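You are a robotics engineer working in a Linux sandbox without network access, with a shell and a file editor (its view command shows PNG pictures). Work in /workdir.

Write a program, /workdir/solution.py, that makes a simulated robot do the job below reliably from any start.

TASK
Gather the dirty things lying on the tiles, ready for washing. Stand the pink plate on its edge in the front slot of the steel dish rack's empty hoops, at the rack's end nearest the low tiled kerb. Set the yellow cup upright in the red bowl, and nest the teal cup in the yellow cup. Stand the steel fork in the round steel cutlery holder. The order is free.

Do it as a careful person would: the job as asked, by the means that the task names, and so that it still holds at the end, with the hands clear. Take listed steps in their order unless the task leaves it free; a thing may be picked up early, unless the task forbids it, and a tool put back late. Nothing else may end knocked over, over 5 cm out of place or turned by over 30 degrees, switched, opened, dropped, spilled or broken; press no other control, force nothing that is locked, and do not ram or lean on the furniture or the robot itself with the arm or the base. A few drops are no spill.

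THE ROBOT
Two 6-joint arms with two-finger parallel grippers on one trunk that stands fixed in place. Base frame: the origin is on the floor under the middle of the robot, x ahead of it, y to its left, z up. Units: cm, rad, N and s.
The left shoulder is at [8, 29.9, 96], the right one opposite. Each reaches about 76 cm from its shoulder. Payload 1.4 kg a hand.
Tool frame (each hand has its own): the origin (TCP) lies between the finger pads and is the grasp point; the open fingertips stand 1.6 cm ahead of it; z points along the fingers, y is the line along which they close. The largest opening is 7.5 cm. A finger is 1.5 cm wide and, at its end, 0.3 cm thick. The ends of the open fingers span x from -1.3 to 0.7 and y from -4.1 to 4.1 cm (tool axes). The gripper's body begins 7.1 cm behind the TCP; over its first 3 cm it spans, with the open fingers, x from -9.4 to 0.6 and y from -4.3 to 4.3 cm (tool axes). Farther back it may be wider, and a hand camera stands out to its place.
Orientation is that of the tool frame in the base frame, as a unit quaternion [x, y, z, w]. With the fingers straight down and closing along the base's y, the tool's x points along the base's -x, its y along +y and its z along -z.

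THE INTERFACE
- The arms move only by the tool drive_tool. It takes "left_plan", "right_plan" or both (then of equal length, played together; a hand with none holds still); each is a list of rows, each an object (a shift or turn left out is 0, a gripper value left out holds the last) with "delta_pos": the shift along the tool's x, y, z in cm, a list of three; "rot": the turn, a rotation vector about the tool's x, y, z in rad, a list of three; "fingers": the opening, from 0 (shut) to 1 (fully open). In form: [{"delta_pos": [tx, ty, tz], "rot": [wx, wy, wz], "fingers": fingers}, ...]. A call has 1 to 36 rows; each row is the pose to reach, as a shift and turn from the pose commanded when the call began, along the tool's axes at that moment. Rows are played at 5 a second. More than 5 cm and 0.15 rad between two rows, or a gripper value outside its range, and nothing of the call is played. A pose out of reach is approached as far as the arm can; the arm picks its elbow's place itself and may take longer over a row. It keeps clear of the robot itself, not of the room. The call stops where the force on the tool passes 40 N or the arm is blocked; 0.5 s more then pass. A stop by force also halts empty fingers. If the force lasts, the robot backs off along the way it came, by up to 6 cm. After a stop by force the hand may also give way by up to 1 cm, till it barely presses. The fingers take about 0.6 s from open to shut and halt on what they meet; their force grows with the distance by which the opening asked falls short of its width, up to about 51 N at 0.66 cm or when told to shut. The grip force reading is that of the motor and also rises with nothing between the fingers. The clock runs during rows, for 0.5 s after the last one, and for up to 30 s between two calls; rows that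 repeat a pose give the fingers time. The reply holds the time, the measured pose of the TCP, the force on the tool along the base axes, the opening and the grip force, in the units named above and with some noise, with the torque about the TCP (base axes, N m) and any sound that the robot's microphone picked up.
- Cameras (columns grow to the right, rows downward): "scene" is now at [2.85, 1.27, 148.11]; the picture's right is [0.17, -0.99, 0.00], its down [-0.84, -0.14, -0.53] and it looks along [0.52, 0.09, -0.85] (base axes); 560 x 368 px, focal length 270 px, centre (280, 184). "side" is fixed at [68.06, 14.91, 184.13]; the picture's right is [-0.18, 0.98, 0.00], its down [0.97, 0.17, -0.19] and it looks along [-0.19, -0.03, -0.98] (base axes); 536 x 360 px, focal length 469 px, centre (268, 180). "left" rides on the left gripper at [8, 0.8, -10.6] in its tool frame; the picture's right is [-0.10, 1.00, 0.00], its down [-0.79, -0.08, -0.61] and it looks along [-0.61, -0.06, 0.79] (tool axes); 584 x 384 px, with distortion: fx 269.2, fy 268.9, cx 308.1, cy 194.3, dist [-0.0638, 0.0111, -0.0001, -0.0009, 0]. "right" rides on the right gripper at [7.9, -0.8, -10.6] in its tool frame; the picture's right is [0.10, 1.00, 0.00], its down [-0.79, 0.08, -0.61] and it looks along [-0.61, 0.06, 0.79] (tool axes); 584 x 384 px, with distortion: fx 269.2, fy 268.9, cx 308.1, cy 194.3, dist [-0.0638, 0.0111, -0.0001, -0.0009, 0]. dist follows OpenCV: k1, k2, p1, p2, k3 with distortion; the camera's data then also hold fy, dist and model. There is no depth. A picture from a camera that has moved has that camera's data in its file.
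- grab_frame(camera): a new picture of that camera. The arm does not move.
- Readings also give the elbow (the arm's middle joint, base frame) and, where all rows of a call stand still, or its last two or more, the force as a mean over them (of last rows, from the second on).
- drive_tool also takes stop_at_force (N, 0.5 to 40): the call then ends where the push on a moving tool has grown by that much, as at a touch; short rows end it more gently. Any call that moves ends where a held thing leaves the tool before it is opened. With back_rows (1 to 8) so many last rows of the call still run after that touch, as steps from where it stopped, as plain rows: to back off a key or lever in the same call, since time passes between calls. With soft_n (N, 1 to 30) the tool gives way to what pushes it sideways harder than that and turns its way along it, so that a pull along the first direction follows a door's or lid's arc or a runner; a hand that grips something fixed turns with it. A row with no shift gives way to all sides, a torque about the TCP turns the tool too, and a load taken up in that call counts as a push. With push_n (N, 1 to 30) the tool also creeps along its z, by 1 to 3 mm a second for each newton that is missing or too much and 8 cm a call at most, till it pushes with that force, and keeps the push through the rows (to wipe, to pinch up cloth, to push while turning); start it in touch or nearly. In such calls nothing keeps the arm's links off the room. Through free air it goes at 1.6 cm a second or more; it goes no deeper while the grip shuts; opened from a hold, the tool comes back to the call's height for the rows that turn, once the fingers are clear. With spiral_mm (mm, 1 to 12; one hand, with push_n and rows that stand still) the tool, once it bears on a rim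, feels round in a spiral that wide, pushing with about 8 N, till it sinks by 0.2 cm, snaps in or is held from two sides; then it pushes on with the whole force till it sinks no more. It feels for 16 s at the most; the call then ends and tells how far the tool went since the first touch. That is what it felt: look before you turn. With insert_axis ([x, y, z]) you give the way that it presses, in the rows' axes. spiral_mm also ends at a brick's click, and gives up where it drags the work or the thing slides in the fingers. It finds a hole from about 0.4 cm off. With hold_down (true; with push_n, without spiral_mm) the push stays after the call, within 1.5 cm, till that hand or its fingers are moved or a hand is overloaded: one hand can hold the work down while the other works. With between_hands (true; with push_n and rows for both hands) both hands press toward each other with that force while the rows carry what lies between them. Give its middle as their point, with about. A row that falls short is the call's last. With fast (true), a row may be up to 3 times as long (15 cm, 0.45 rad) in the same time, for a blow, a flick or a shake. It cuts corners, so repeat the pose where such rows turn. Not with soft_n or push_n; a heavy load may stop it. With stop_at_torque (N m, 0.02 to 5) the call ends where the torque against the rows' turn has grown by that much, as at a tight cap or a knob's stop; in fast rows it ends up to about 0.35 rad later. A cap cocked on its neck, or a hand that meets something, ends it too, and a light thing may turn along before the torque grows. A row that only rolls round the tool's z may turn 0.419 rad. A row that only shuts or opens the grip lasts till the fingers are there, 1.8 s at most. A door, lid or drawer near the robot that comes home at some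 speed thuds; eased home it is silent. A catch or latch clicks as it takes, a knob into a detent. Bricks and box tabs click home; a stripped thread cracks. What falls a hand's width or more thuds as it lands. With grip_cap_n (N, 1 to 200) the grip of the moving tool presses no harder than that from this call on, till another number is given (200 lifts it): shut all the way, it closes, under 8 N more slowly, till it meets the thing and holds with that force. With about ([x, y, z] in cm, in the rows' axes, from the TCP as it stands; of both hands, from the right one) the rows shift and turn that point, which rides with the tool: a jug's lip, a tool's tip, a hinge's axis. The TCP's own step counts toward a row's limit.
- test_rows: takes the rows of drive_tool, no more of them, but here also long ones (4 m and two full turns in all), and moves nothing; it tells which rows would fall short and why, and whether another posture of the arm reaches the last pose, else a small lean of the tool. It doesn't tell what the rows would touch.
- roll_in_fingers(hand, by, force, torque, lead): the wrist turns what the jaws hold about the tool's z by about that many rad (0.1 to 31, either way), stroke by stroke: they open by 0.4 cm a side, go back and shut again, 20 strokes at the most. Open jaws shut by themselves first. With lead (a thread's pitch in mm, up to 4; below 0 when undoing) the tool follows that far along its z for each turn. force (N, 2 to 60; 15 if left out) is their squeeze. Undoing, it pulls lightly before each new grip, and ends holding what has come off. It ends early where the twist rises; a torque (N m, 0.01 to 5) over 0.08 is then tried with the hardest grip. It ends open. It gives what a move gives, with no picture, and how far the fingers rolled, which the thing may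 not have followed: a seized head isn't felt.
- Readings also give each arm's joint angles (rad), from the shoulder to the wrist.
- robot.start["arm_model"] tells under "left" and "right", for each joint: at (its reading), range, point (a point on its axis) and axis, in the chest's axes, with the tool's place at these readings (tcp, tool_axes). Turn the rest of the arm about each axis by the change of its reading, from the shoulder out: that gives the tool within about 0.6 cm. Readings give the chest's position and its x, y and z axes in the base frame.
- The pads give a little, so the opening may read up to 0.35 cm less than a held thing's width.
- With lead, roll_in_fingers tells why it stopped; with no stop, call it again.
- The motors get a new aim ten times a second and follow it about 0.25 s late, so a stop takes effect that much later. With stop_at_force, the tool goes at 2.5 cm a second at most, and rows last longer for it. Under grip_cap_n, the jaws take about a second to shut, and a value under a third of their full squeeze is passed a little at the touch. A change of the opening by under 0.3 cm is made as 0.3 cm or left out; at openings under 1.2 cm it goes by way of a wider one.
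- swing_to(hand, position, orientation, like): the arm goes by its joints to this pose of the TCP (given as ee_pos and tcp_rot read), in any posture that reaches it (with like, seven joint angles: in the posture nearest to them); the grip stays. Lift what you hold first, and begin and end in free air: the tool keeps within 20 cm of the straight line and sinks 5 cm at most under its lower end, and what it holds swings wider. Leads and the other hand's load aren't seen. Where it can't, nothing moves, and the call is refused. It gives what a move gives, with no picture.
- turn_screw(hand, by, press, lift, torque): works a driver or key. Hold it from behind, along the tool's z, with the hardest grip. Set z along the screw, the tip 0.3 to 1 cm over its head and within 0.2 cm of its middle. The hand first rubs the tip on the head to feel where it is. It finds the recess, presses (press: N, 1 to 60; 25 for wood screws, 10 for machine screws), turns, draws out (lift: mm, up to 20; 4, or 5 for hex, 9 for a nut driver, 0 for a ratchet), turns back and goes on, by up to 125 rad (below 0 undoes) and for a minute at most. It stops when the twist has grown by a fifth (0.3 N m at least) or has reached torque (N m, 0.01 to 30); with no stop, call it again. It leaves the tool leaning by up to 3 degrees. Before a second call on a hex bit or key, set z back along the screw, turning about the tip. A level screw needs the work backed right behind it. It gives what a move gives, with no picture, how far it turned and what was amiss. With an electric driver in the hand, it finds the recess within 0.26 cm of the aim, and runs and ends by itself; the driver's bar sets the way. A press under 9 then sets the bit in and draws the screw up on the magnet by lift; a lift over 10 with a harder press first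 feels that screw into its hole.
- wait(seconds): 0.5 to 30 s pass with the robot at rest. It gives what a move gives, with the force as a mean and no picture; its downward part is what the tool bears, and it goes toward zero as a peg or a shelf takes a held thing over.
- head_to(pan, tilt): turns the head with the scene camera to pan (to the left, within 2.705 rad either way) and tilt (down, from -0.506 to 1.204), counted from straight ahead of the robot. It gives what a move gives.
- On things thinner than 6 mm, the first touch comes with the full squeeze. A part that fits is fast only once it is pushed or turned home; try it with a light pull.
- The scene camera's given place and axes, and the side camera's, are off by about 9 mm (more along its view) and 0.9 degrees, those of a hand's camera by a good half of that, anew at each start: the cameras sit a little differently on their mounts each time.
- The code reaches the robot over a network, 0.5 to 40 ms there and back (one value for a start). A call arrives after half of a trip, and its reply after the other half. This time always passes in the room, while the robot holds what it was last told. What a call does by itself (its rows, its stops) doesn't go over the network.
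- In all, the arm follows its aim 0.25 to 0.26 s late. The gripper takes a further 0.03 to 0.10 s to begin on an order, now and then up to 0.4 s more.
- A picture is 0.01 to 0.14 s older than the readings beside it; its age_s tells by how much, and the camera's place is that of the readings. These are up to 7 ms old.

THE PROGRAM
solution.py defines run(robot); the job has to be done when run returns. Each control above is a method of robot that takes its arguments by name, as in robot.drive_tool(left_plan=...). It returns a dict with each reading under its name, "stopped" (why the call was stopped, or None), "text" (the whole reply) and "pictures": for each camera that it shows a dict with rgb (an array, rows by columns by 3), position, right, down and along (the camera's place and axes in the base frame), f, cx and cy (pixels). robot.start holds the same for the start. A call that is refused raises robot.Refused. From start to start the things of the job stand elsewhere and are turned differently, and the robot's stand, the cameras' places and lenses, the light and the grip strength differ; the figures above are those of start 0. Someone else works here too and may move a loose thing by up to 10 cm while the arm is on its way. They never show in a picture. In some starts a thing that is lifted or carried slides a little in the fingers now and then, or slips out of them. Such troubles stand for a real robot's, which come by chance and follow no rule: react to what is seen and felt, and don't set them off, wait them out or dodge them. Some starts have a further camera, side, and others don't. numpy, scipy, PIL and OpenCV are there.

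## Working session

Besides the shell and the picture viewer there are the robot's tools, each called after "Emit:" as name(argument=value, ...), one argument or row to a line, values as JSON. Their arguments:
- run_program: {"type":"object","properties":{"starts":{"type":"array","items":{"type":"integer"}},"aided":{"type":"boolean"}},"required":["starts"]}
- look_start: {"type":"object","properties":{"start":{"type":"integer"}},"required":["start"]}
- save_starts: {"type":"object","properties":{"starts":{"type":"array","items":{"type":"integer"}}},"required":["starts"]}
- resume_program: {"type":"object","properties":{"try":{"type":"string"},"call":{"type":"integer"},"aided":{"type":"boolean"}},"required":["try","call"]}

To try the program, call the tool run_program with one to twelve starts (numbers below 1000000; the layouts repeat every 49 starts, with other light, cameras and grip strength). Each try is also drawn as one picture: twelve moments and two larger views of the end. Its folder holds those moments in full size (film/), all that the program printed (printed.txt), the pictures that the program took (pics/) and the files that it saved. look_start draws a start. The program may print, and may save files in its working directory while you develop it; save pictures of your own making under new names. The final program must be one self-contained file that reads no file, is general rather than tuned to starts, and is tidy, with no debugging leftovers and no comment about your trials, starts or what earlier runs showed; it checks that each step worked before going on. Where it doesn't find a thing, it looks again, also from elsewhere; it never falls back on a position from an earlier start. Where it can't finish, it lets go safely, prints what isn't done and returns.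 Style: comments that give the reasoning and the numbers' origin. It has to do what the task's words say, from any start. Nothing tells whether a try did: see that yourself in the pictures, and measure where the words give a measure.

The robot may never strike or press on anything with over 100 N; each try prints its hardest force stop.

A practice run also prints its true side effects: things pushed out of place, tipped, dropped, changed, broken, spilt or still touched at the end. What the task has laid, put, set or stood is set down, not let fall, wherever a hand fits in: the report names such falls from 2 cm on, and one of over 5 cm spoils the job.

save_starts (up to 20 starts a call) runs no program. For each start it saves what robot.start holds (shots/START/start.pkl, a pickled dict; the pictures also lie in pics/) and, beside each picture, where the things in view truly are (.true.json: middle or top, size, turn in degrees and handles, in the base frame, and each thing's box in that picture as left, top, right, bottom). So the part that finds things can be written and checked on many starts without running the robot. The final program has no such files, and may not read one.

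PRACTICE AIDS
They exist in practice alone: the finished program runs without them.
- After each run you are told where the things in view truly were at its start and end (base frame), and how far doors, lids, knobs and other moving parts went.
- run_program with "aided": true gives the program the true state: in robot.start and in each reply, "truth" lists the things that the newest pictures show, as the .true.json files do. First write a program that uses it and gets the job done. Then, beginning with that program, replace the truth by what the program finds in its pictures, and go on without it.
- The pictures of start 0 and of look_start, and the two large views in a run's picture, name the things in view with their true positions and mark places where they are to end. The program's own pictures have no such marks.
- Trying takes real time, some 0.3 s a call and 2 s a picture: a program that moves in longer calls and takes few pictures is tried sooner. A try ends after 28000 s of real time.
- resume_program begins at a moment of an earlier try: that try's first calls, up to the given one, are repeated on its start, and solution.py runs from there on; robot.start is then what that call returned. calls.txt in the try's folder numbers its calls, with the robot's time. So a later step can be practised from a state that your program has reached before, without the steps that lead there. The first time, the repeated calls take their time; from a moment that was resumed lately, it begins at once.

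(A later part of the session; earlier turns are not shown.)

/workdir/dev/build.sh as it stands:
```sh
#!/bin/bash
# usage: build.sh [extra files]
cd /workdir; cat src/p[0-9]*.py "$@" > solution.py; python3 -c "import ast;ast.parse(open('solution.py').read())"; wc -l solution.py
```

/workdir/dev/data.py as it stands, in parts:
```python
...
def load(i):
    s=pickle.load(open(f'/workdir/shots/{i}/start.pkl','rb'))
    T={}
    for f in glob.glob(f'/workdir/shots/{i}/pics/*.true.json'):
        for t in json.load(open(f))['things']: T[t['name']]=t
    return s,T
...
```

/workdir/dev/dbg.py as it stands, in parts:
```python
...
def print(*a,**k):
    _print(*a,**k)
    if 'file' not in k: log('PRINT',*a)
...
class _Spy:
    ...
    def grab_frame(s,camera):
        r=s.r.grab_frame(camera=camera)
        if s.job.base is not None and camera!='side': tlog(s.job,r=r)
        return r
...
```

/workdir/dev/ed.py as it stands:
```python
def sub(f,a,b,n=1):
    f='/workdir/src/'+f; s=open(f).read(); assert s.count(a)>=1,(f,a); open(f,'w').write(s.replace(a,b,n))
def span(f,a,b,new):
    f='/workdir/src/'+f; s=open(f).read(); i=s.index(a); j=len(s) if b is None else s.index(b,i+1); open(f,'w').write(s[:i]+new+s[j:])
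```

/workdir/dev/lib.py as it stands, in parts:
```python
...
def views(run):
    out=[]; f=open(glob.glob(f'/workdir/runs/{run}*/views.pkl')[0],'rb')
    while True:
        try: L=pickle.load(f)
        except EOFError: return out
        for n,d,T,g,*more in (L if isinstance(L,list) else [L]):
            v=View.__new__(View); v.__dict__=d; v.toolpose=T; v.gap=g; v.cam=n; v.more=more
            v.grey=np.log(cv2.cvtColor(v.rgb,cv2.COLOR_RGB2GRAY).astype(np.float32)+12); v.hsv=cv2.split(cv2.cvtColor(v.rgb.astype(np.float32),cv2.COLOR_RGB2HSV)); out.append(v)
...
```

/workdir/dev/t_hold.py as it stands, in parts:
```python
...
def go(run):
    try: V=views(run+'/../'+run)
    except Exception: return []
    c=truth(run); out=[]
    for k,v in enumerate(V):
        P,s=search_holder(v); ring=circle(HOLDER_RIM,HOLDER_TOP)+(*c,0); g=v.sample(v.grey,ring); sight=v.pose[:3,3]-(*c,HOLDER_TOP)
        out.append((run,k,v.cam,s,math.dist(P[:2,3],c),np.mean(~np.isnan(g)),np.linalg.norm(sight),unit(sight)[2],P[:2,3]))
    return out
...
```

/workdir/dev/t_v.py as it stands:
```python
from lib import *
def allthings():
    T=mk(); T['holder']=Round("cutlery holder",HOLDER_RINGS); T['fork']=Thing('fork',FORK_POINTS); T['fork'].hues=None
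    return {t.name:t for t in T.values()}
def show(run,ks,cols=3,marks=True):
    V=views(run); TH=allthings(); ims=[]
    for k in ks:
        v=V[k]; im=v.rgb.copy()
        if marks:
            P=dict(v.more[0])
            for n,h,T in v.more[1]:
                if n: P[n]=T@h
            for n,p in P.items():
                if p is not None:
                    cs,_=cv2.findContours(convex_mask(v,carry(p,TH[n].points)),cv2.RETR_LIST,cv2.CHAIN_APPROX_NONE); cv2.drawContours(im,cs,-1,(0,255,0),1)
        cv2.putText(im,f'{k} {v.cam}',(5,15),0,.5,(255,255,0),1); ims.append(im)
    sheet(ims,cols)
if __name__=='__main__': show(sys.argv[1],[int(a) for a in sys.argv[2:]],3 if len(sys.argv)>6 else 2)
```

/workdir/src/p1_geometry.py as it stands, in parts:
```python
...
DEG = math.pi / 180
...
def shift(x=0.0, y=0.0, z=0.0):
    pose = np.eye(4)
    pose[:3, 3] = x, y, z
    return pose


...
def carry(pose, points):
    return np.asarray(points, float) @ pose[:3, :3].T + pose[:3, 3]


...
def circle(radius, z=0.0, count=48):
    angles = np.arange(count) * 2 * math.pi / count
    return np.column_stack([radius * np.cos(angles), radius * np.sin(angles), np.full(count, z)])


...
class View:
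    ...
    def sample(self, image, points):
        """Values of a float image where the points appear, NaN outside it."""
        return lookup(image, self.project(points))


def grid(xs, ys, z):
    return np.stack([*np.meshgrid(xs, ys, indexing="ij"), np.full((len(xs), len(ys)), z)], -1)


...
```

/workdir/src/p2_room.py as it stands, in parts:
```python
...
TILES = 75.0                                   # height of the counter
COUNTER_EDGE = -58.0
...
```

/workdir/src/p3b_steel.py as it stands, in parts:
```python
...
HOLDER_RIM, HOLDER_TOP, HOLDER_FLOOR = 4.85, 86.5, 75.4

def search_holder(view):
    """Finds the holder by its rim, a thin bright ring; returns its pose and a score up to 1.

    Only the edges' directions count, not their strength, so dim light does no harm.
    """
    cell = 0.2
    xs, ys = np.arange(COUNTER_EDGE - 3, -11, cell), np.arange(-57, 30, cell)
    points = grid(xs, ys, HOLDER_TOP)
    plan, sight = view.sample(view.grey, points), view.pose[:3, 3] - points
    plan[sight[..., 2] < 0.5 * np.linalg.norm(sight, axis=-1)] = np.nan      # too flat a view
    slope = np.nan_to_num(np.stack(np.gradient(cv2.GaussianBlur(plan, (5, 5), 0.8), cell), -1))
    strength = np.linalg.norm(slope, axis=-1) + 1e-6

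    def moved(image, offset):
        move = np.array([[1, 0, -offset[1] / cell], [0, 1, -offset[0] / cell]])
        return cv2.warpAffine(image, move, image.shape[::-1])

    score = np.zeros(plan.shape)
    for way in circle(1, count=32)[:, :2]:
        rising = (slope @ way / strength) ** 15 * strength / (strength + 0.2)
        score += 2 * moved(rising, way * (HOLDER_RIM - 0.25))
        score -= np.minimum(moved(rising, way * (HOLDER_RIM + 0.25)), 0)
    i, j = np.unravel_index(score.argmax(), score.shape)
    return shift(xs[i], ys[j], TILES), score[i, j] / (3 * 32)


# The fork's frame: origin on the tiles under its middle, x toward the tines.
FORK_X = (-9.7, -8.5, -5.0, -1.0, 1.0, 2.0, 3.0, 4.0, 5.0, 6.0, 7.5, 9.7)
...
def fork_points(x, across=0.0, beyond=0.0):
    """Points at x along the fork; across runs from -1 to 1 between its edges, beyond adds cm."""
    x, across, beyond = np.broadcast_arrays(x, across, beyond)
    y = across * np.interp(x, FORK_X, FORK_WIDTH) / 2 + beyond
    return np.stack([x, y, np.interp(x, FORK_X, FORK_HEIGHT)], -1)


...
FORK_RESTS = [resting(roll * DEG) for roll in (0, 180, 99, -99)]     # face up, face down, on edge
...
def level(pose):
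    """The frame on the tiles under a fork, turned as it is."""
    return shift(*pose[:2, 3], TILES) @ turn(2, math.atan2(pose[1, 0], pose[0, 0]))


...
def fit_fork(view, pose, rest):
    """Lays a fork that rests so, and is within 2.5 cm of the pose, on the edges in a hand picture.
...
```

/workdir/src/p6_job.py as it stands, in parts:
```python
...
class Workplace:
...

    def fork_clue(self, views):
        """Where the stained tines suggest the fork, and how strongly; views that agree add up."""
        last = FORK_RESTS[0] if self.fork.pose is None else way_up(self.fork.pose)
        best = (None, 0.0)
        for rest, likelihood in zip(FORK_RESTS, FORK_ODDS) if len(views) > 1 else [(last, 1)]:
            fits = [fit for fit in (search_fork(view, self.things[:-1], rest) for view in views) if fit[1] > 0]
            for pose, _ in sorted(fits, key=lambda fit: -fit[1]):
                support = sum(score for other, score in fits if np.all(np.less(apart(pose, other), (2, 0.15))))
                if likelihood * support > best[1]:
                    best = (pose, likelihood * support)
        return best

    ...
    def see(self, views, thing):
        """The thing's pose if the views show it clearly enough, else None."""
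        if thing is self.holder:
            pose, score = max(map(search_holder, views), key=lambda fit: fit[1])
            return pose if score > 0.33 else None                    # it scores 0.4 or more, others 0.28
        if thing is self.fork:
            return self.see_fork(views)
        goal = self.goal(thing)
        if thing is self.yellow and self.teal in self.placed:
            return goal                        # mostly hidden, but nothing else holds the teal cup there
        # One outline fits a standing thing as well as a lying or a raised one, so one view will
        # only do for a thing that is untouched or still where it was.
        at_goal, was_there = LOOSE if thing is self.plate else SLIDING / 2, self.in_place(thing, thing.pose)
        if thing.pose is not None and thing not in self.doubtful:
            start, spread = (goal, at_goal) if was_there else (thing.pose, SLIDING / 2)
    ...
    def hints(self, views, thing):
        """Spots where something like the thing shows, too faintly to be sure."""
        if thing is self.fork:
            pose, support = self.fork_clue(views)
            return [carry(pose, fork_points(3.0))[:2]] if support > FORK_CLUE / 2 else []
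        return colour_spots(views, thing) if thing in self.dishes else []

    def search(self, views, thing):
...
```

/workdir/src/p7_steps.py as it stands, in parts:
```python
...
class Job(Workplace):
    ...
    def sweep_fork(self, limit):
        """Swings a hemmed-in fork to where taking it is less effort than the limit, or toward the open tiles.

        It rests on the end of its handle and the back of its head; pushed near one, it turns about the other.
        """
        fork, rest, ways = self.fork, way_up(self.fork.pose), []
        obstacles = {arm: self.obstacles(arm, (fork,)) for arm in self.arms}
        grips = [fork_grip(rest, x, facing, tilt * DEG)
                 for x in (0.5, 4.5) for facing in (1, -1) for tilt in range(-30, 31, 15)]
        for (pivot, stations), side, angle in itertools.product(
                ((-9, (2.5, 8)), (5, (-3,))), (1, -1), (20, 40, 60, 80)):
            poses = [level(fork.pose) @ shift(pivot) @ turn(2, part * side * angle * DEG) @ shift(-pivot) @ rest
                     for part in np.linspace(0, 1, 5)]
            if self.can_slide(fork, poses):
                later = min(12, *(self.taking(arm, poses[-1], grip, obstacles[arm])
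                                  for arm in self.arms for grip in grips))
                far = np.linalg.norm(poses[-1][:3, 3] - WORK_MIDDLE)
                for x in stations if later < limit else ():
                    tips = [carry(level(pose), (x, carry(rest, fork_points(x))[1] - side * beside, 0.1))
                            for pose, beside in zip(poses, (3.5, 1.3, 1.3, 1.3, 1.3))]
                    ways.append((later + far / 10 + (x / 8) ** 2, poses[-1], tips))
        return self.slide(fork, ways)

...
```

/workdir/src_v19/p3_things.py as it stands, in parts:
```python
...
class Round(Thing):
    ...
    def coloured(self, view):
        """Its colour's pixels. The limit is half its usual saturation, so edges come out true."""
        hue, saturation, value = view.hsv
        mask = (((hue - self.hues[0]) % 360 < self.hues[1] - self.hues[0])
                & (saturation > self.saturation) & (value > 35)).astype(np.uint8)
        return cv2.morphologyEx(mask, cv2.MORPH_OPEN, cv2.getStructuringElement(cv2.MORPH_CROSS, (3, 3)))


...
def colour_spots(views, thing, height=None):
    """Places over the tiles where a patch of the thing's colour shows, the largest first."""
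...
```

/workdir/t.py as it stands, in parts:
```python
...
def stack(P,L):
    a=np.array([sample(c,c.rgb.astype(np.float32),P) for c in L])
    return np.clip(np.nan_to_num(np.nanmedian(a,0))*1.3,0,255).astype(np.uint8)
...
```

View /workdir/m0.png

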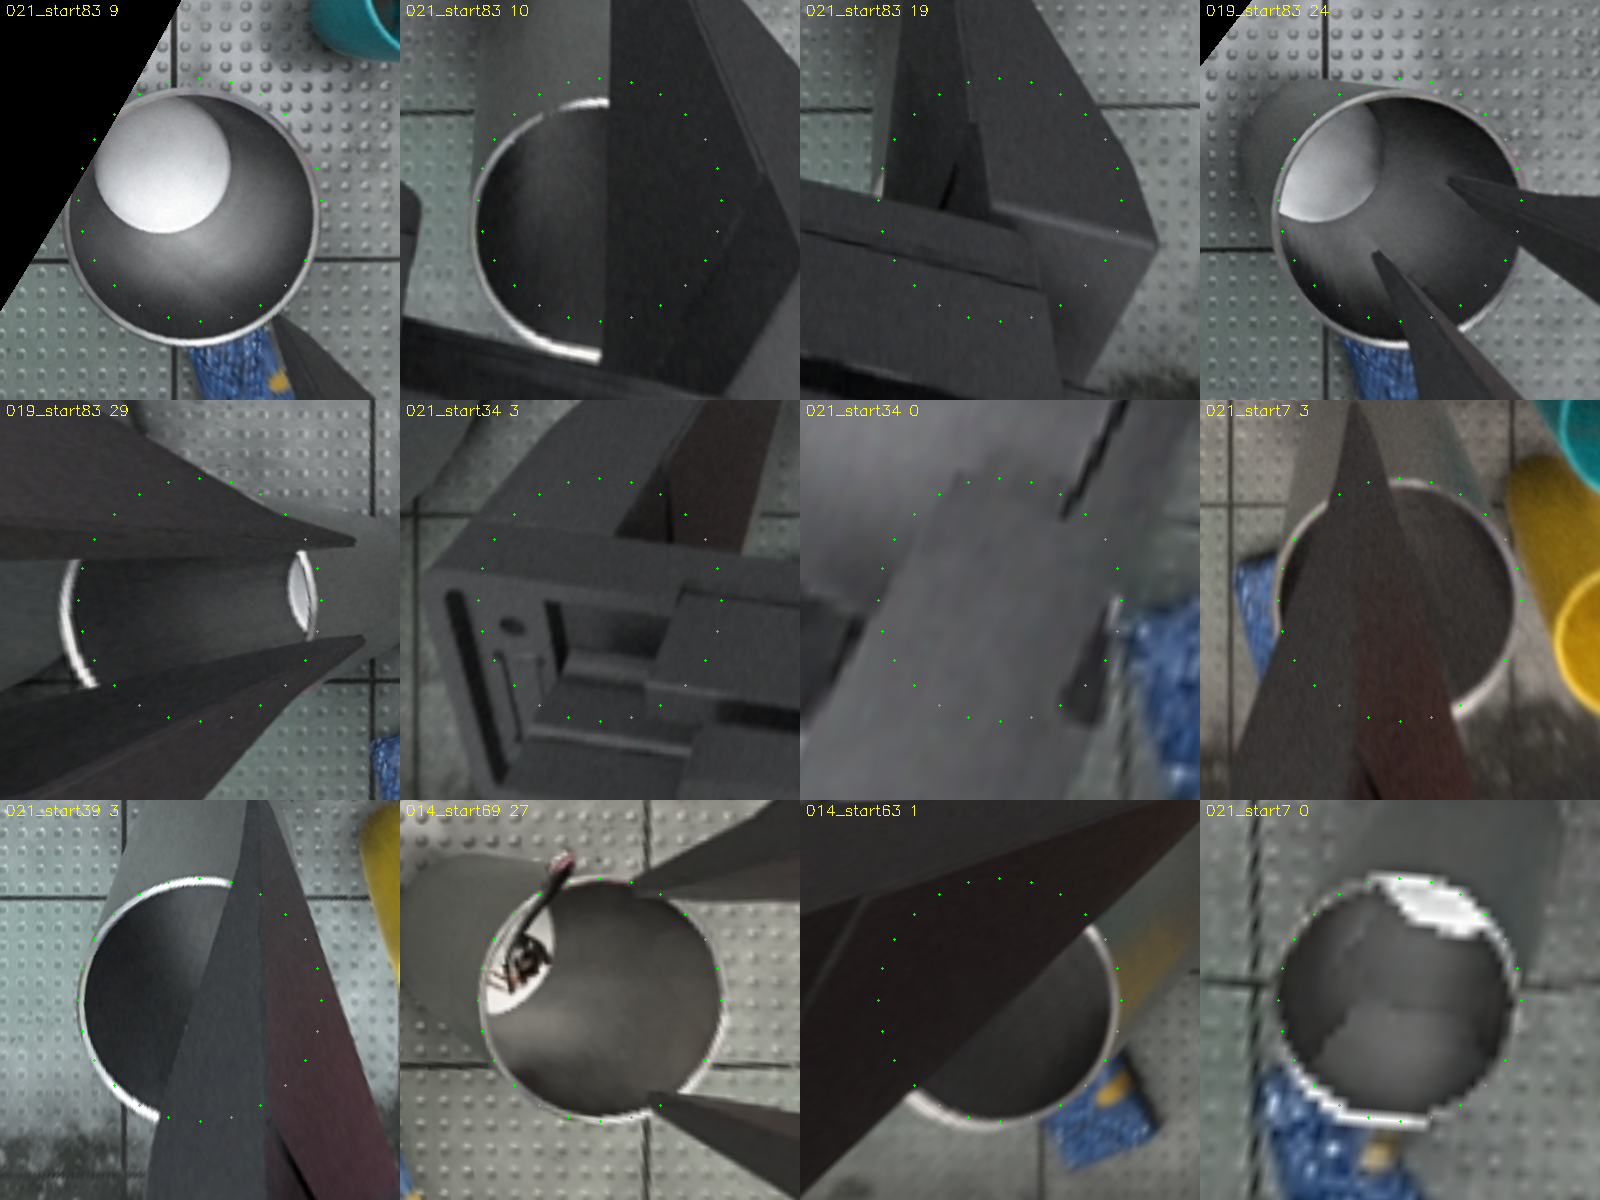

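```bash
cd /workdir; awk '/>stand_fork/{c++} c>=1' runs/021_start34/log.txt | grep -v "bowl\|holder\|cup\|plate" | cut -c1-170 | head -90
```

```text
>stand_fork
>move_fork   
>sweep_fork 
>slide fork 
   t=196.1 right 17 rows at [-47.54 -28.74  83.14] err [-0.13  0.42  0.25] 0.6 deg F [0.7 0.5 2.2] gap 0.0 40.4 slack 0.49  
  look 28 right sd 0.12
   t=197.7 right 5 rows at [-49.17 -27.66  77.89] err [ 0.02 -0.   -0.02] 0.4 deg F [-1.3 -0.2  2.4] gap 0.0 40.7 slack 0.49  
   t=198.6 right 2 rows at [-49.56 -27.36  76.67] err [ 0.12 -0.11  0.12] 0.5 deg F [-1.1 -0.4  6.9] gap 0.0 40.0 slack 0.49  
   t=199.3 right 1 rows at [-49.56 -27.54  76.69] err [0.17 0.34 0.14] 0.6 deg F [1.2 1.2 4.4] gap 0.0 40.3 slack 0.50  
   t=200.4 right 3 rows at [-49.01 -27.75  76.64] err [-1.27  0.86  0.09] 3.5 deg F [-1.4  4.   2.1] gap 0.0 40.0 slack 0.50  
   t=201.9 right 5 rows at [-45.94 -30.1   76.71] err [ 0.07 -0.28  0.16] 0.6 deg F [0.7 0.  0.7] gap 0.0 40.2 slack 0.48  
   t=203.0 right 3 rows at [-44.54 -31.29  76.75] err [0.11 0.16 0.2 ] 0.6 deg F [0.1 6.6 4.7] gap 0.0 39.9 slack 0.49  
   t=205.2 right 8 rows at [-42.27 -33.52  80.85] err [ 0.43 -0.45 -1.14] 1.9 deg F [ 0.7  0.3 -2.2] gap 0.0 40.5 slack 0.48  
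>survey
   t=209.1 right 17 rows at [-48.18 -28.89 102.07] err [ 0.05 -0.23  0.21] 0.5 deg F [-0.7  0.7 -2. ] gap 0.0 40.8 slack 0.07  
  overview 29
>look_at  
   t=211.3 right 7 rows at [-31.55 -36.99  94.42] err [-0.23 -0.01  0.9 ] 1.0 deg F [-3.3  8.3 -2.4] gap 0.0 40.5 slack 0.24  
  look 30 right sd 0.08
>look_at  
   t=214.7 right 6 rows at [-46.26 -42.69  92.85] err [ 0.76 -0.19 -0.63] 1.1 deg F [ 1.  -7.7  0.3] gap 0.0 40.4 slack 0.16  
  look 31 right sd 0.08
   t=218.0 right 6 rows at [-48.23 -28.74 101.92] err [-0.01 -0.08  0.07] 1.0 deg F [ 0.5 -2.9  2.3] gap 0.0 40.2 slack 0.09  
     fork ([-53.0, -30.4, 75.0], -78, 0) 
<survey cpu 4s
>stand_fork
>move_fork   
>sweep_fork 
>slide fork 
   t=223.3 right 17 rows at [-47.8  -28.8   83.28] err [-0.39  0.34  0.39] 0.3 deg F [ 0.6 -0.6  1.8] gap 0.0 40.2 slack 0.48  
  look 32 right sd 0.12
   t=224.8 right 5 rows at [-49.3  -27.7   77.88] err [-0.11 -0.05 -0.03] 0.4 deg F [-1.1 -1.1  3.3] gap 0.0 40.1 slack 0.50  
   t=225.8 right 2 rows at [-49.51 -27.3   76.67] err [ 0.16 -0.06  0.12] 0.5 deg F [-1.5 -0.8  6.5] gap 0.0 40.1 slack 0.49  
   t=226.5 right 1 rows at [-49.53 -27.51  76.68] err [0.19 0.36 0.13] 0.6 deg F [0.5 1.2 3.5] gap 0.0 40.5 slack 0.50  
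   t=227.6 right 3 rows at [-48.97 -27.81  76.66] err [-1.23  0.79  0.11] 3.5 deg F [-0.2  4.6  3.7] gap 0.0 40.3 slack 0.50  
   t=229.1 right 5 rows at [-46.   -29.88  76.69] err [ 0.   -0.06  0.14] 0.7 deg F [-0.9  4.3  2.3] gap 0.0 40.3 slack 0.48  
   t=230.2 right 3 rows at [-44.69 -31.23  76.73] err [-0.04  0.21  0.18] 0.4 deg F [0.8 4.5 3.5] gap 0.0 40.6 slack 0.49  
   t=232.3 right 8 rows at [-41.97 -33.64  81.03] err [ 0.74 -0.56 -0.95] 2.6 deg F [ 1.  -1.7 -3.2] gap 0.0 40.3 slack 0.48  
>survey
   t=236.3 right 17 rows at [-48.33 -28.71 101.9 ] err [-0.11 -0.06  0.05] 0.8 deg F [-1.  -0.4 -2.5] gap 0.0 40.5 slack 0.09  
  overview 33
>look_at  
   t=238.6 right 7 rows at [-31.48 -36.78  94.32] err [-0.15  0.19  0.8 ] 0.6 deg F [ 1.1 -3.3  0.8] gap 0.0 40.8 slack 0.23  
  look 34 right sd 0.07
>look_at  
   t=241.9 right 6 rows at [-48.03 -41.42  92.79] err [ 0.51 -0.13 -0.69] 1.3 deg F [ 1.2 -7.9  1. ] gap 0.0 40.6 slack 0.21  
  look 35 right sd 0.07
   t=245.3 right 6 rows at [-48.36 -28.93 101.97] err [-0.14 -0.27  0.13] 1.0 deg F [-0.5 -3.   2.4] gap 0.0 40.1 slack 0.09  
     fork ([-53.0, -30.5, 75.0], -78, 0) 
<survey cpu 4s
>stand_fork
>move_fork   
>sweep_fork 
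>slide fork 
   t=250.7 right 17 rows at [-47.26 -28.91  83.27] err [0.12 0.31 0.38] 0.6 deg F [-0.3  3.8  2.1] gap 0.0 40.6 slack 0.48  
  look 36 right sd 0.10
   t=252.3 right 5 rows at [-49.15 -27.64  78.04] err [0.01 0.09 0.13] 0.2 deg F [-0.8 -0.2  1.5] gap 0.0 40.3 slack 0.49  
   t=253.2 right 2 rows at [-49.63 -27.39  76.63] err [ 0.01 -0.07  0.08] 0.4 deg F [ 0.3 -1.4  2.8] gap 0.0 39.9 slack 0.49  
   t=253.9 right 1 rows at [-49.68 -27.45  76.65] err [0.02 0.5  0.1 ] 1.1 deg F [1.4 2.9 4.2] gap 0.0 40.0 slack 0.50  
   t=255.1 right 3 rows at [-48.66 -28.22  76.68] err [-0.96  0.46  0.13] 2.1 deg F [-0.3  1.3  1.3] gap 0.0 40.3 slack 0.50  
   t=256.4 right 4 rows at [-46.05 -29.95  76.68] err [-0.08 -0.05  0.13] 0.4 deg F [-2.1  3.7  3.4] gap 0.0 40.7 slack 0.48  
   t=257.5 right 3 rows at [-44.73 -31.21  76.68] err [-0.11  0.31  0.13] 0.6 deg F [-0.1  6.6  3.3] gap 0.0 40.6 slack 0.49  
   t=259.6 right 8 rows at [-41.92 -33.81  81.07] err [ 0.76 -0.65 -0.91] 2.4 deg F [ 0.2  0.3 -2.5] gap 0.0 40.1 slack 0.47  
>survey
   t=263.5 right 17 rows at [-48.33 -28.66 101.97] err [-0.1  -0.03  0.13] 0.8 deg F [ 1.6 -3.6  1.5] gap 0.0 40.9 slack 0.09  
  overview 37
>look_at  
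   t=265.9 right 7 rows at [-31.64 -36.84  94.17] err [-0.31  0.14  0.65] 0.4 deg F [-4.   8.5 -2.4] gap 0.0 40.7 slack 0.23  
  look 38 right sd 0.07
>look_at  
   t=269.4 right 6 rows at [-48.07 -41.53  93.02] err [ 0.64 -0.34 -0.46] 1.3 deg F [ 1.8 -6.7  0.7] gap 0.0 40.5 slack 0.21  
  look 39 right sd 0.07
   t=272.8 right 6 rows at [-47.95 -28.88 101.78] err [ 0.27 -0.25 -0.04] 0.8 deg F [ 0.6 -2.3  2.9] gap 0.0 40.5 slack 0.09  
     fork ([-53.0, -30.7, 75.0], -78, 0) 
<survey cpu 4s
>stand_fork
>move_fork   
>sweep_fork 
>slide fork 
   t=278.2 right 17 rows at [-47.61 -28.99  83.13] err [-0.23  0.38  0.24] 0.5 deg F [-0.8  0.   3.8] gap 0.0 40.4 slack 0.49  
  look 40 right sd 0.10
   t=279.8 right 5 rows at [-49.23 -27.82  78.05] err [-0.07  0.06  0.14] 0.1 deg F [-1.  -0.6  2.1] gap 0.0 40.0 slack 0.50  
   t=280.7 right 2 rows at [-49.64 -27.58  76.63] err [-0.   -0.11  0.08] 0.0 deg F [-0.4 -0.4  4.5] gap 0.0 40.3 slack 0.50  
   t=281.6 right 2 rows at [-49.7  -27.85  76.67] err [0.68 0.13 0.12] 1.5 deg F [ 2.1 -3.1  2.9] gap 0.0 40.6 slack 0.52  
   t=282.5 right 2 rows at [-49.65 -27.72  76.63] err [-0.65  0.57  0.08] 1.3 deg F [0.4 3.4 3. ] gap 0.0 40.6 slack 0.51  
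   t=283.7 right 3 rows at [-48.89 -28.08  76.61] err [-1.2   0.74  0.07] 3.0 deg F [-0.9  4.4  2. ] gap 0.0 40.4 slack 0.49  
   t=285.0 right 4 rows at [-46.62 -29.86  76.68] err [-0.12 -0.28  0.13] 1.0 deg F [-0.5  0.   2.1] gap 0.0 40.6 slack 0.49  
   t=287.1 right 8 rows at [-43.91 -31.69  81.14] err [ 0.64 -0.48 -0.84] 2.9 deg F [-0.5  0.4 -2.7] gap 0.0 41.0 slack 0.47  
>survey
   t=291.1 right 17 rows at [-48.12 -28.86 101.86] err [ 0.1  -0.24  0.04] 1.0 deg F [-0.5  1.3 -2. ] gap 0.0 40.8 slack 0.09  
```

```bash
cd /workdir/dev; python3 - <<'E'
from ed import *
sub('p7_steps.py','''                    tips = [carry(level(pose), (x, carry(rest, fork_points(x))[1] - side * beside, 0.1))
                            for pose, beside in zip(poses, (3.5, 1.3, 1.3, 1.3, 1.3))]''','''                    y, onward = carry(rest, fork_points(x))[1], side * np.sign(x - pivot)
                    tips = [carry(level(pose), (x, y - onward * behind, 0.1))
                            for pose, behind in zip(poses, (3.0, 1.3, 1.3, 1.3, 1.3))]''')
span('p3b_steel.py','def search_holder(view):','# The fork\'s frame','''def search_holder(view, dishes):
    """Finds the holder by its rim, a thin bright ring; returns its pose and a score up to 1.

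    Only the edges' directions count, not their strength, so dim light does no harm.
    """
    cell = 0.2
    xs, ys = np.arange(COUNTER_EDGE - 3, -11, cell), np.arange(-57, 30, cell)
    points = grid(xs, ys, HOLDER_TOP)
    grey = np.where(np.max([dish.coloured(view) for dish in dishes], 0), np.nan, view.grey)
    plan, sight = view.sample(grey, points), view.pose[:3, 3] - points
    plan[sight[..., 2] < 0.5 * np.linalg.norm(sight, axis=-1)] = np.nan      # too flat a view
    slope = np.nan_to_num(np.stack(np.gradient(cv2.GaussianBlur(plan, (5, 5), 0.8), cell), -1))
    strength = np.linalg.norm(slope, axis=-1) + 1e-6

    def moved(image, offset):
        move = np.array([[1, 0, -offset[1] / cell], [0, 1, -offset[0] / cell]])
        return cv2.warpAffine(image, move, image.shape[::-1])

    radii = HOLDER_RIM * np.array([0.96, 1, 1.04])           # from close by, a small error in height shows
    scores = np.zeros((len(radii), *plan.shape))
    for way in circle(1, count=32)[:, :2]:
        rising = (slope @ way / strength) ** 15 * strength / (strength + 0.2)
        for score, radius in zip(scores, radii):
            score += 2 * moved(rising, way * (radius - 0.25))
            score -= np.minimum(moved(rising, way * (radius + 0.25)), 0)
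    _, i, j = np.unravel_index(scores.argmax(), scores.shape)
    return shift(xs[i], ys[j], TILES), scores.max() / (3 * 32)


''')
E
sed -i 's/P,s=search_holder(v);/\n        if v.cam!="scene": v.grey[hand_mask(v,v.toolpose,v.gap)]=np.nan\n        P,s=search_holder(v,list(mk().values()));/' t_hold.py; OMP_NUM_THREADS=1 timeout 550 python3 t_hold.py
```

```text
scene 271 true [0.16 0.17 0.31 0.46 0.53] false [0.16 0.17 0.18 0.18]
hand 785 true [0.16 0.19 0.38 0.6  0.69] false [0.1  0.14 0.17 0.2 ]
well visible but low
014_start69 27 right [ 0.29  0.19  0.83 34.93  0.81]
017_start34 12 right [ 0.34  0.5   0.81 20.68  0.87]
017_start34 17 right [ 0.34  0.41  0.83 20.46  0.87]
017_start34 25 right [ 0.34  0.5   0.83 20.48  0.86]
017_start34 33 right [ 0.36  0.41  0.85 20.93  0.88]
017_start34 37 right [ 0.34  0.5   0.83 20.85  0.87]
017_start34 47 right [ 0.39  0.6   0.96 34.7   0.83]
017_start7 26 right [ 0.36  0.19  0.94 35.43  0.82]
019_start83 9 right [ 0.38  0.67  0.85 18.21  0.95]
019_start83 19 right [ 0.39  0.67  0.96 18.27  0.94]
019_start83 24 right [ 0.27  0.8   0.79 20.34  0.86]
019_start83 34 right [ 0.29  0.8   0.81 20.38  0.87]
019_start83 39 right [ 0.27  0.8   0.79 20.86  0.87]
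019_start83 48 right [ 0.26  0.8   0.81 20.68  0.88]
019_start83 57 right [ 0.28  0.8   0.81 20.48  0.87]
019_start83 65 right [ 0.27  0.6   0.81 20.5   0.87]
019_start83 73 right [ 0.28  0.8   0.79 20.61  0.87]
019_start83 81 right [ 0.28  0.6   0.77 20.56  0.86]
019_start83 88 right [ 0.27  0.6   0.79 20.5   0.86]
019_start83 96 right [ 0.28  0.6   0.77 20.49  0.86]
020_start34 11 right [ 0.32  0.41  0.81 20.29  0.86]
020_start34 30 right [ 0.35  0.41  0.81 20.42  0.85]
020_start34 34 right [ 0.33  0.41  0.81 20.71  0.88]
020_start83 9 right [ 0.39  0.67  0.88 18.31  0.95]
020_start83 24 right [ 0.28  0.8   0.79 20.36  0.87]
020_start83 34 right [ 0.29  0.8   0.81 20.38  0.86]
020_start83 42 right [ 0.27  0.8   0.81 20.73  0.88]
020_start83 51 right [ 0.26  0.8   0.81 20.98  0.88]
020_start83 57 right [ 0.27  0.8   0.77 20.67  0.86]
020_start83 60 right [ 0.24  0.8   0.77 20.65  0.86]
020_start83 66 right [ 0.23  0.8   0.77 20.7   0.86]
021_start34 11 right [ 0.33  0.41  0.83 20.12  0.87]
021_start34 17 right [ 0.3   0.41  0.81 20.24  0.87]
021_start34 26 right [ 0.34  0.41  0.83 20.31  0.86]
021_start34 30 right [ 0.35  0.41  0.83 20.86  0.87]
021_start34 34 right [ 0.36  0.41  0.85 20.81  0.88]
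021_start34 38 right [ 0.35  0.41  0.83 20.77  0.87]
021_start34 42 right [ 0.36  0.41  0.85 20.74  0.88]
021_start34 46 right [ 0.34  0.41  0.83 20.83  0.87]
021_start34 50 right [ 0.35  0.41  0.83 20.96  0.88]
021_start34 54 right [ 0.33  0.41  0.83 20.76  0.87]
021_start34 58 right [ 0.35  0.41  0.85 20.86  0.88]
021_start36 25 right [ 0.38  0.17  0.92 35.58  0.81]
021_start7 30 right [ 0.38  0.19  0.9  35.66  0.82]
021_start83 9 right [ 0.38  0.67  0.9  18.15  0.95]
021_start83 18 right [ 0.39  0.67  0.94 18.36  0.95]
021_start83 27 right [ 0.38  0.67  0.9  17.75  0.95]
false
```

```bash
cd /workdir/dev; python3 - <<'E'
import pickle,numpy as np,collections
R=pickle.load(open('hold.pkl','rb')); d=collections.defaultdict(list)
for r in R:
    if r[2]=='scene': d[r[0]].append(f"{r[3]:.2f}"+('' if r[4]<1.2 else '!'))
for k,v in d.items(): print(k,*v)
E
python3 - <<'E'
from ed import *
sub('p6_job.py','''            pose, score = max(map(search_holder, views), key=lambda fit: fit[1])
            return pose if score > 0.33 else None                    # it scores 0.4 or more, others 0.28
''','''            pose, score = self.holder_clue(views)
            return pose if score > 0.26 else None                    # it scores 0.3 or more, others 0.2
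''')
sub('p6_job.py','''    def fork_clue(self, views):''','''    def holder_clue(self, views):
        return max((search_holder(view, self.dishes) for view in views), key=lambda fit: fit[1])

    def fork_clue(self, views):''')
sub('p6_job.py','''        return colour_spots(views, thing) if thing in self.dishes else []
''','''        if thing is self.holder:
            pose, score = self.holder_clue(views)
            return [pose[:2, 3]] if score > 0.18 else []
        return colour_spots(views, thing)
''')
E
FORK=1 OMP_NUM_THREADS=1 python3 t_plan.py 0 34 39 7 15 36
```

```text
014_start16 0.47 0.48 0.48 0.48 0.17! 0.48 0.47
014_start63 0.44 0.44 0.44 0.39 0.43 0.42 0.17! 0.48 0.48
014_start66 0.50 0.50 0.50 0.50 0.50 0.50 0.50 0.50 0.47 0.47
014_start69 0.46 0.45 0.45 0.45 0.44 0.47 0.46
014_start71 0.42 0.42 0.42 0.42 0.40 0.40 0.39 0.41 0.44 0.43
014_start80 0.53 0.53 0.53 0.53 0.53 0.16! 0.49 0.48
014_start9 0.47 0.46 0.45 0.45 0.45 0.45 0.46 0.48 0.48
017_start14 0.43 0.43 0.43 0.39 0.43 0.43 0.43 0.16! 0.49 0.49
017_start20 0.54 0.53 0.54 0.52 0.47 0.56 0.54
017_start34 0.13! 0.15! 0.14! 0.16! 0.14! 0.14! 0.16! 0.16! 0.15! 0.14! 0.14!
017_start36 0.45 0.44 0.44 0.45 0.42 0.45 0.45 0.48 0.47
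017_start39 0.43 0.42 0.42 0.42 0.41 0.42 0.41 0.42 0.35 0.47 0.46 0.47
017_start7 0.50 0.50 0.50 0.50 0.51 0.50 0.49 0.42 0.42
019_start115 0.55 0.55 0.55 0.55 0.55 0.55 0.55 0.55 0.55 0.54 0.51 0.51 0.51
019_start129 0.52 0.53 0.52 0.52 0.51 0.50 0.50
019_start61 0.51 0.52 0.51 0.51 0.51 0.51 0.51 0.51 0.51 0.46 0.50 0.52
019_start8 0.42 0.42 0.41 0.42 0.46 0.46 0.46
019_start83 0.15! 0.19 0.18 0.18 0.18 0.18 0.18 0.18 0.18 0.18 0.17 0.18
019_start88 0.44 0.45 0.46 0.46 0.45 0.46 0.45 0.44 0.44 0.44 0.44
020_start115 0.54 0.54 0.54 0.54 0.54 0.54 0.53 0.49 0.53 0.54
020_start34 0.17! 0.16! 0.15! 0.16! 0.15!
020_start83 0.14! 0.19 0.18 0.18 0.17 0.18! 0.17 0.18 0.18 0.18 0.18 0.17
020_start88 0.43 0.42 0.41 0.41 0.42 0.42 0.41 0.30 0.50 0.51 0.52
021_start34 0.16! 0.15! 0.17! 0.17! 0.16! 0.16! 0.16! 0.16! 0.16! 0.16! 0.16! 0.15!
021_start36 0.41 0.43 0.42 0.42 0.40 0.34 0.43 0.43
021_start39 0.42 0.43 0.42 0.42 0.41 0.42 0.46 0.39 0.40
021_start7 0.47 0.47 0.48 0.48 0.47 0.49 0.49 0.46 0.46
021_start83 0.14! 0.17 0.16 0.16!
021_start88 0.43 0.43 0.42 0.43 0.42 0.42 0.41 0.42 0.43 0.48 0.46
34 slide r 6.8 | move_fork r 6.3 x2 f-1 t-30 s-0 | stand_fork r 3.2 x0 f+1 t30 s-0 rows 321 looks 9 5s
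39 slide r 4.6 | move_fork r 5.2 x0 f-1 t14 s-24 | stand_fork r 3.2 x0 f+1 t30 s-0 rows 325 looks 8 6s
7 move_fork l 4.7 x1 f+1 t-30 s0 | stand_fork r 3.3 x1 f+1 t30 s-0 rows 316 looks 12 4s
15 move_fork r 4.8 x0 f+1 t-14 s-24 | stand_fork r 3.4 x0 f+1 t30 s-0 rows 279 looks 6 7s
36 move_fork r 5.8 x-2 f-1 t-14 s24 | stand_fork r 3.8 x0 f+1 t30 s-0 rows 244 looks 7 4s
```

```bash
cd /workdir; for s in 88 39; do awk '/>stand_fork/{c++} c>=1' runs/021_start$s/log.txt | grep -v "bowl\|holder\|cup\|plate" | grep -v "rows at" | cut -c1-150 | head -50; echo; done
```

```text
>stand_fork
>move_fork   
>sweep_fork 
>slide fork 
  look 17 right sd 0.16
>survey
  overview 18
     fork ([-53.2, -24.1, 75.0], 84, 0) 
>stand_fork
>move_fork   
>reach_for right fork 
  look 19 right sd 0.15
>refit  fork
     -> [-53.24 -23.61  74.99] 86
   t=166.6 fingers 0 -> 0.75 45.0 [-53.43 -23.3   76.89] F [-1.6  0.6  8.7]  
>lift right fork 
>let_go right 
   t=176.8 fingers 2.95 -> 2.91 0.1 [-42.98 -11.78  76.71] F [ 0.3 -0.7  3.7]  
>back_out right
>survey
      TRUE fork [-44.11  -9.82  76.1 ] tilt 0 yaw -30 [75.0, 77.2] 
  overview 20
     fork ([-43.3, -12.0, 75.1], -31, 1) 
>stand_fork
>reach_for right fork 
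      TRUE fork [-42.82  -3.73  76.1 ] tilt 0 yaw -35 [75.0, 77.2] 
  look 21 right sd 0.12
>refit  fork
!refit: the fork is not where it was
!reach_for: the fork is not where it was
!stand_fork: the fork is not where it was
PRINT fork: the fork is not where it was
>recover
>let_go left 
   t=193.0 fingers 4.970000000000001 -> 4.96 0.1 [-69.15  42.14 101.91] F [-1.  -2.1 -1.8]  
>survey
      TRUE fork [-42.74  -3.52  76.1 ] tilt 0 yaw -36 [75.0, 77.2] 
  overview 22
>look_at  
  look 23 left sd 0.14
     fork ([-41.9, -5.7, 75.0], -36, 0) 
>stand_fork
>move_fork   
>reach_for right fork 
  look 24 right sd 0.10
>refit  fork
     -> [-42.08  -5.56  74.99] -36
   t=232.7 fingers 0 -> 0.65 29.6 [-41.62  -5.86  76.55] F [-1.3 -2.1  4. ]  
>lift right fork 
>let_go right 

>stand_fork
>move_fork   
>reach_for right fork 
  look 20 right sd 0.17
>refit  fork
!refit: the fork is not where it was
!reach_for: the fork is not where it was
!move_fork: the fork is not where it was
!stand_fork: the fork is not where it was
PRINT fork: the fork is not where it was
>recover
>back_out right
>survey
  overview 21
>look_at  
  look 22 right sd 0.13
     fork ([-53.2, -23.7, 75.0], 86, 0) 
>stand_fork
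>move_fork   
>reach_for right fork 
  look 23 right sd 0.13
>refit  fork
     -> [-53.16 -23.55  74.99] 86
   t=176.1 fingers 0 -> 1.11 24.8 [-52.97 -22.61  76.39] F [0.1 0.9 2.1]  
>lift right fork 
>let_go right 
   t=185.1 fingers 3.3100000000000005 -> 3.29 0.1 [-43.27 -11.99  76.6 ] F [0.4 0.9 1. ]  
>back_out right
>survey
      TRUE fork [-45.65 -11.71  76.1 ] tilt 0 yaw -29 [75.0, 77.2] 
  overview 24
     fork ([-44.1, -11.7, 74.9], -30, 0) 
>stand_fork
>reach_for right fork 
  look 25 right sd 0.13
>refit  fork
     -> [-44.13 -11.72  74.92] -29
   t=205.0 fingers 0 -> 0.7 34.5 [-44.2  -11.31  76.7 ] F [-1.1  0.5  4.3]  
>lift right fork 
      TRUE fork [-31.11 -27.81  99.6 ] tilt 78 yaw -121 [89.9, 109.4]   IN HAND est-true [ 1.17 -0.24 -0.71] est tilt 75
  overview 26
>let_go right 
   t=218.1 fingers 2.38 -> 2.38 0.1 [-30.13 -28.34  84.7 ] F [0.3 0.  0.6]  
>back_out right
      TRUE fork [-30.66 -27.35  83.3 ] tilt 59 yaw -120 [74.4, 92.3] 
  overview 27
>look_at  
  look 28 left sd 0.12
>survey
  overview 29
```

```bash
cd /workdir; grep "     fork" runs/021_start39/log.txt; grep "     fork" runs/021_start88/log.txt; cd dev; cat > t_q.py <<'E'
from lib import *
V=views('021_start39'); v=V[20]; P=v.more[0]['fork']; print(P[:3,3],math.atan2(P[1,0],P[0,0])/DEG,P[2,2])
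for r in FORK_RESTS:
    Q,s=fit_fork(v,P,r); print(Q[:3,3],math.atan2(Q[1,0],Q[0,0])/DEG,s)
E
python3 t_q.py; python3 t_v.py 021_start39 18 19 20 22 23 21
```

```text
     fork ([-53.4, -26.0, 75.0], 85, 0) 
     fork ([-53.7, -26.4, 75.0], 86, 0) 
     fork ([-53.2, -24.0, 75.0], 87, 0) 
     fork ([-53.8, -26.8, 75.0], 87, 0) 
     fork ([-53.2, -23.7, 75.0], 86, 0) 
     fork ([-44.1, -11.7, 74.9], -30, 0) 
     fork ([-29.4, -27.1, 84.1], -121, 75) PLACED
     fork ([-53.4, -24.9, 75.0], 84, 0) 
     fork ([-53.2, -24.1, 75.0], 84, 0) 
     fork ([-53.2, -24.1, 75.0], 84, 0) 
     fork ([-53.5, -24.5, 75.0], 86, 0) 
     fork ([-53.2, -24.1, 75.0], 84, 0) 
     fork ([-43.3, -12.0, 75.1], -31, 1) 
     fork ([-41.9, -5.7, 75.0], -36, 0) 
     fork ([-44.3, -11.7, 74.8], 151, 0) 
     fork ([-29.4, -27.1, 84.1], -121, 75) PLACED
[-53.76 -26.76  74.99] 87.0 1.0
[-53.19 -23.68  74.99] 85.79678863022527 0.7000401392785994
[-53.28 -25.03  76.39] 85.6821970711991 0.6100682849695779
[-54.5  -25.12  76.25] 89.11994384198404 0.39716555353456845
[-51.97 -23.75  76.25] 81.84337984382258 0.40853729755035023
```

View /workdir/m0.png

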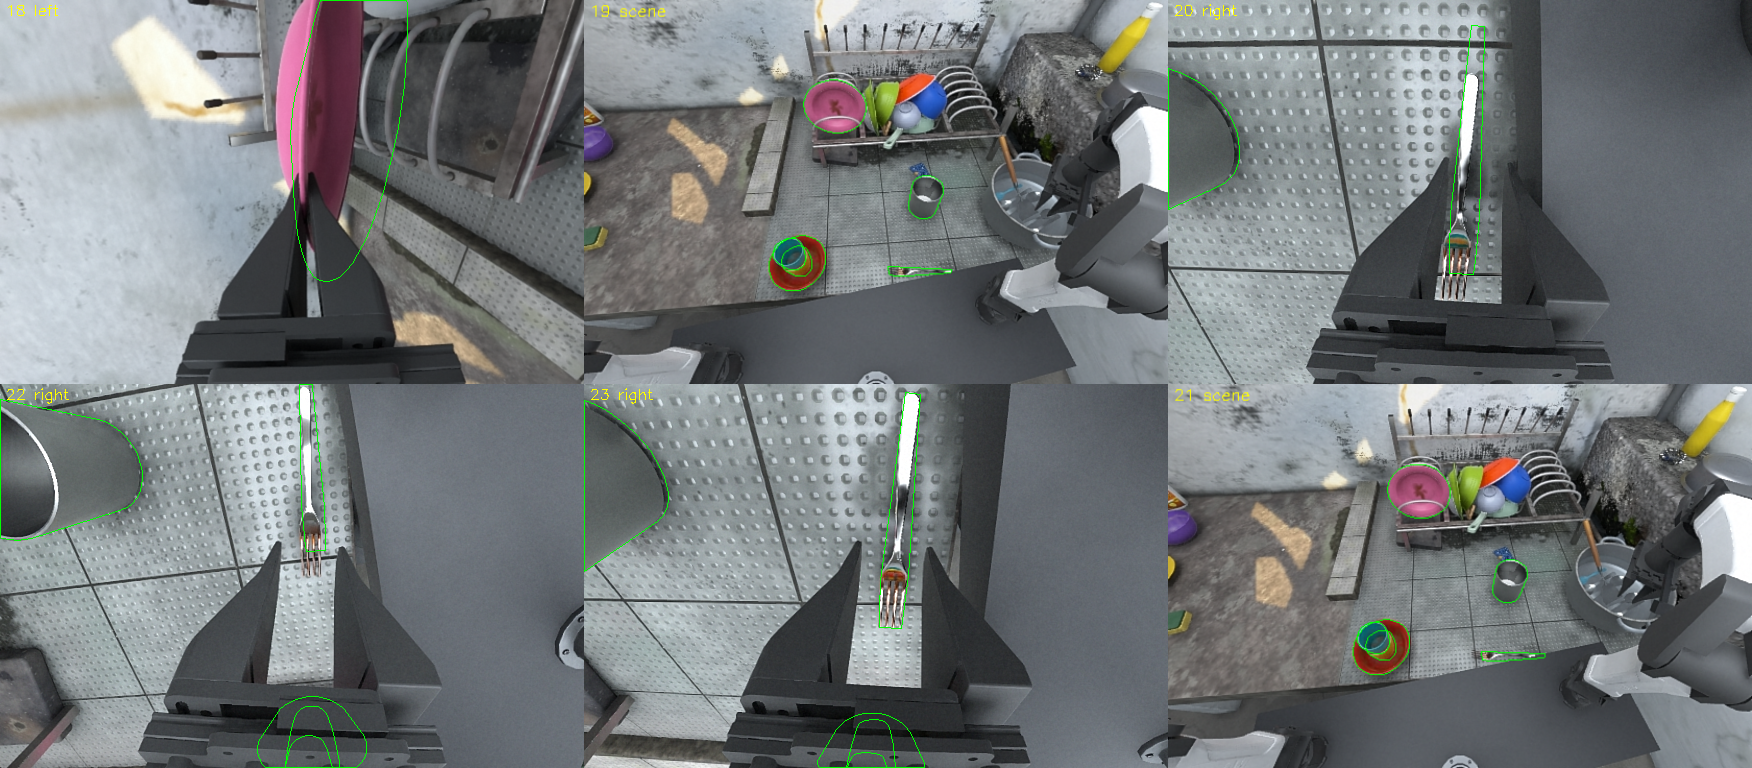

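```bash
cd /workdir; dev/build.sh dev/dbg.py; head -20 runs/019_start88/calls.txt; head -40 runs/019_start88/log.txt | cut -c1-130; ls dev
```

```text
2035 solution.py
1 2.4 s head_to
2 6.0 s drive_tool
3 8.8 s drive_tool
4 8.8 s grab_frame
5 15.0 s drive_tool
6 15.0 s grab_frame
7 16.7 s drive_tool
8 16.8 s grab_frame
9 20.5 s drive_tool
10 20.5 s grab_frame
11 23.8 s drive_tool
12 23.8 s grab_frame
13 25.5 s drive_tool
14 25.6 s grab_frame
15 29.9 s drive_tool
16 30.0 s grab_frame
17 36.5 s drive_tool
18 36.5 s grab_frame
19 40.1 s drive_tool
20 40.1 s grab_frame
>survey
   t=6.0 left 15 rows at [-69.28  45.23 102.31] err [ 0.02  0.28 -0.  ] 0.3 deg F [ 0.7 -1.  -0.6] gap 7.5 0.1 slack 0.09  
   t=8.8 right 11 rows at [-49.65 -46.31 102.43] err [-0.02 -0.01  0.11] 0.4 deg F [ 4.5 -1.2  1.8] gap 7.5 0.1 slack 0.08  
      TRUE pink plate [-26.8    6.42  76.7 ] tilt 0 yaw -90 [75.0, 78.5] 
      TRUE yellow cup [-28.45 -13.71  79.  ] tilt 0 yaw -92 [75.0, 83.0] 
      TRUE teal cup [-39.67  -9.9   79.  ] tilt 0 yaw -100 [75.0, 83.0] 
      TRUE fork [-53.99 -21.67  76.1 ] tilt 0 yaw 86 [75.0, 77.2] 
      TRUE steel spoon holder [-31.41 -26.95  80.8 ] tilt 0 yaw -1 [75.0, 86.5] 
      TRUE red bowl [-50.02  13.75  78.2 ] tilt 0 yaw 152 [75.0, 81.5] 
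  overview 0
     red bowl ([-49.3, 11.6, 75.0], 1, 0) 
     teal cup ([-39.2, -12.0, 75.0], -3, 0) 
     yellow cup ([-27.6, -15.8, 75.0], -4, 0) 
     pink plate ([-26.2, 4.3, 75.0], -1, 0) 
     cutlery holder ([-30.4, -29.0, 75.0], 0, 0) 
     fork ([-53.5, -24.3, 75.0], 85, 0) 
>set_yellow
   t=15.0 right 22 rows at [-35.16 -13.49  90.41] err [ 0.01 -0.17  0.48] 0.4 deg F [-1.  -2.  -0.1] gap 7.5 0.1 slack 0.39  
  look 1 right sd 0.55
   t=16.7 right 3 rows at [-30.9   -7.38  89.89] err [ 0.2  -0.11 -0.04] 0.6 deg F [-10.1  -8.3  -1.4] gap 7.5 0.0 slack 0.20  
  look 2 right sd 0.26
   t=20.5 right 15 rows at [-50.63 -34.37  98.66] err [ 0.3  -0.03  0.12] 0.4 deg F [-0.5  2.8  2.7] gap 7.5 0.1 slack 0.38  
  look 3 right sd 0.28
   t=23.8 right 13 rows at [-37.11 -13.17  89.89] err [-0.16  0.06 -0.04] 0.5 deg F [-6.4 -5.3 -0.7] gap 7.5 0.2 slack 0.26  
  look 4 right sd 0.16
>reach_for right yellow cup 
   t=25.5 right 6 rows at [-28.55 -12.03  87.4 ] err [-0.22  0.31 -0.3 ] 0.7 deg F [-5.4 -2.7 -0.2] gap 4.0 0.1 slack 0.56  
      TRUE yellow cup [-19.2  -16.14  79.  ] tilt 0 yaw -92 [75.0, 83.0] 
  look 5 right sd 0.17
>refit  yellow cup
!refit: the yellow cup is not where it was
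!reach_for: the yellow cup is not where it was
!set_yellow: the yellow cup is not where it was
PRINT yellow cup: the yellow cup is not where it was
>recover
>survey
   t=29.9 right 19 rows at [-49.03 -49.34 102.05] err [-0.   -0.06 -0.2 ] 1.0 deg F [ 3.1 -1.6  2.8] gap 4.0 0.0 slack 0.10  
  overview 6
>look_at  
   t=36.5 left 29 rows at [-38.26  -1.94  95.11] err [-0.18  0.13  0.43] 0.3 deg F [-4.2  5.  -2.2] gap 7.5 0.1 slack 0.30  
__pycache__
base.py
build.sh
c_cups.py
data.py
dbg.py
e_cup.py
e_drop.py
e_fork.py
e_fork2.py
e_plate1.py
e_plate2.py
e_push.py
e_top.py
ed.py
fake.py
fk.pkl
fkfit.pkl
fkpar.npy
flex.pkl
fres.pkl
fset.py
herr.pkl
hold.pkl
hset.py
lib.py
mont.py
mv.py
reg.py
t2.py
t3.py
t4.py
t_34.py
t_a.py
t_b.py
t_c.py
t_cal.py
t_crop.py
t_crop2.py
t_crop3.py
t_cupv.py
t_f18.py
t_fh.py
t_fit.py
t_fit2.py
t_fk.py
t_fk2.py
t_fk3.py
t_fk4.py
t_fk5.py
t_fk6.py
t_fland.py
t_flex.py
t_flex2.py
t_fork.py
t_fork2.py
t_fs.py
t_fs2.py
t_fs3.py
t_geom.py
t_grips.py
t_h2.py
t_h3.py
t_hold.py
t_ih.py
t_ih2.py
t_land.py
t_move.py
t_moved.py
t_nest.py
t_park.py
t_pl.py
t_pl2.py
t_plan.py
t_q.py
t_room.py
t_sf.py
t_shape.py
t_shape2.py
t_shelf.py
t_sp.py
t_steel.py
t_steel2.py
t_v.py
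t_v2.py
t_v3.py
t_x.py
t_y.py
```

```bash
cd /workdir; cat > dev/resume.py <<'E'


# ---- resuming ----
_run_dbg=run
class _Res:
    def __init__(s,r):
        s.r=r; s.start=dict(r.wait(seconds=0.5)); s.start['pictures']={c:r.grab_frame(camera=c)['pictures'][c] for c in('scene','left','right')}
    def __getattr__(s,n): return getattr(s.r,n)
def run(robot): _run_dbg(_Res(robot))
E
dev/build.sh dev/dbg.py dev/resume.py
```

```text
2044 solution.py
```

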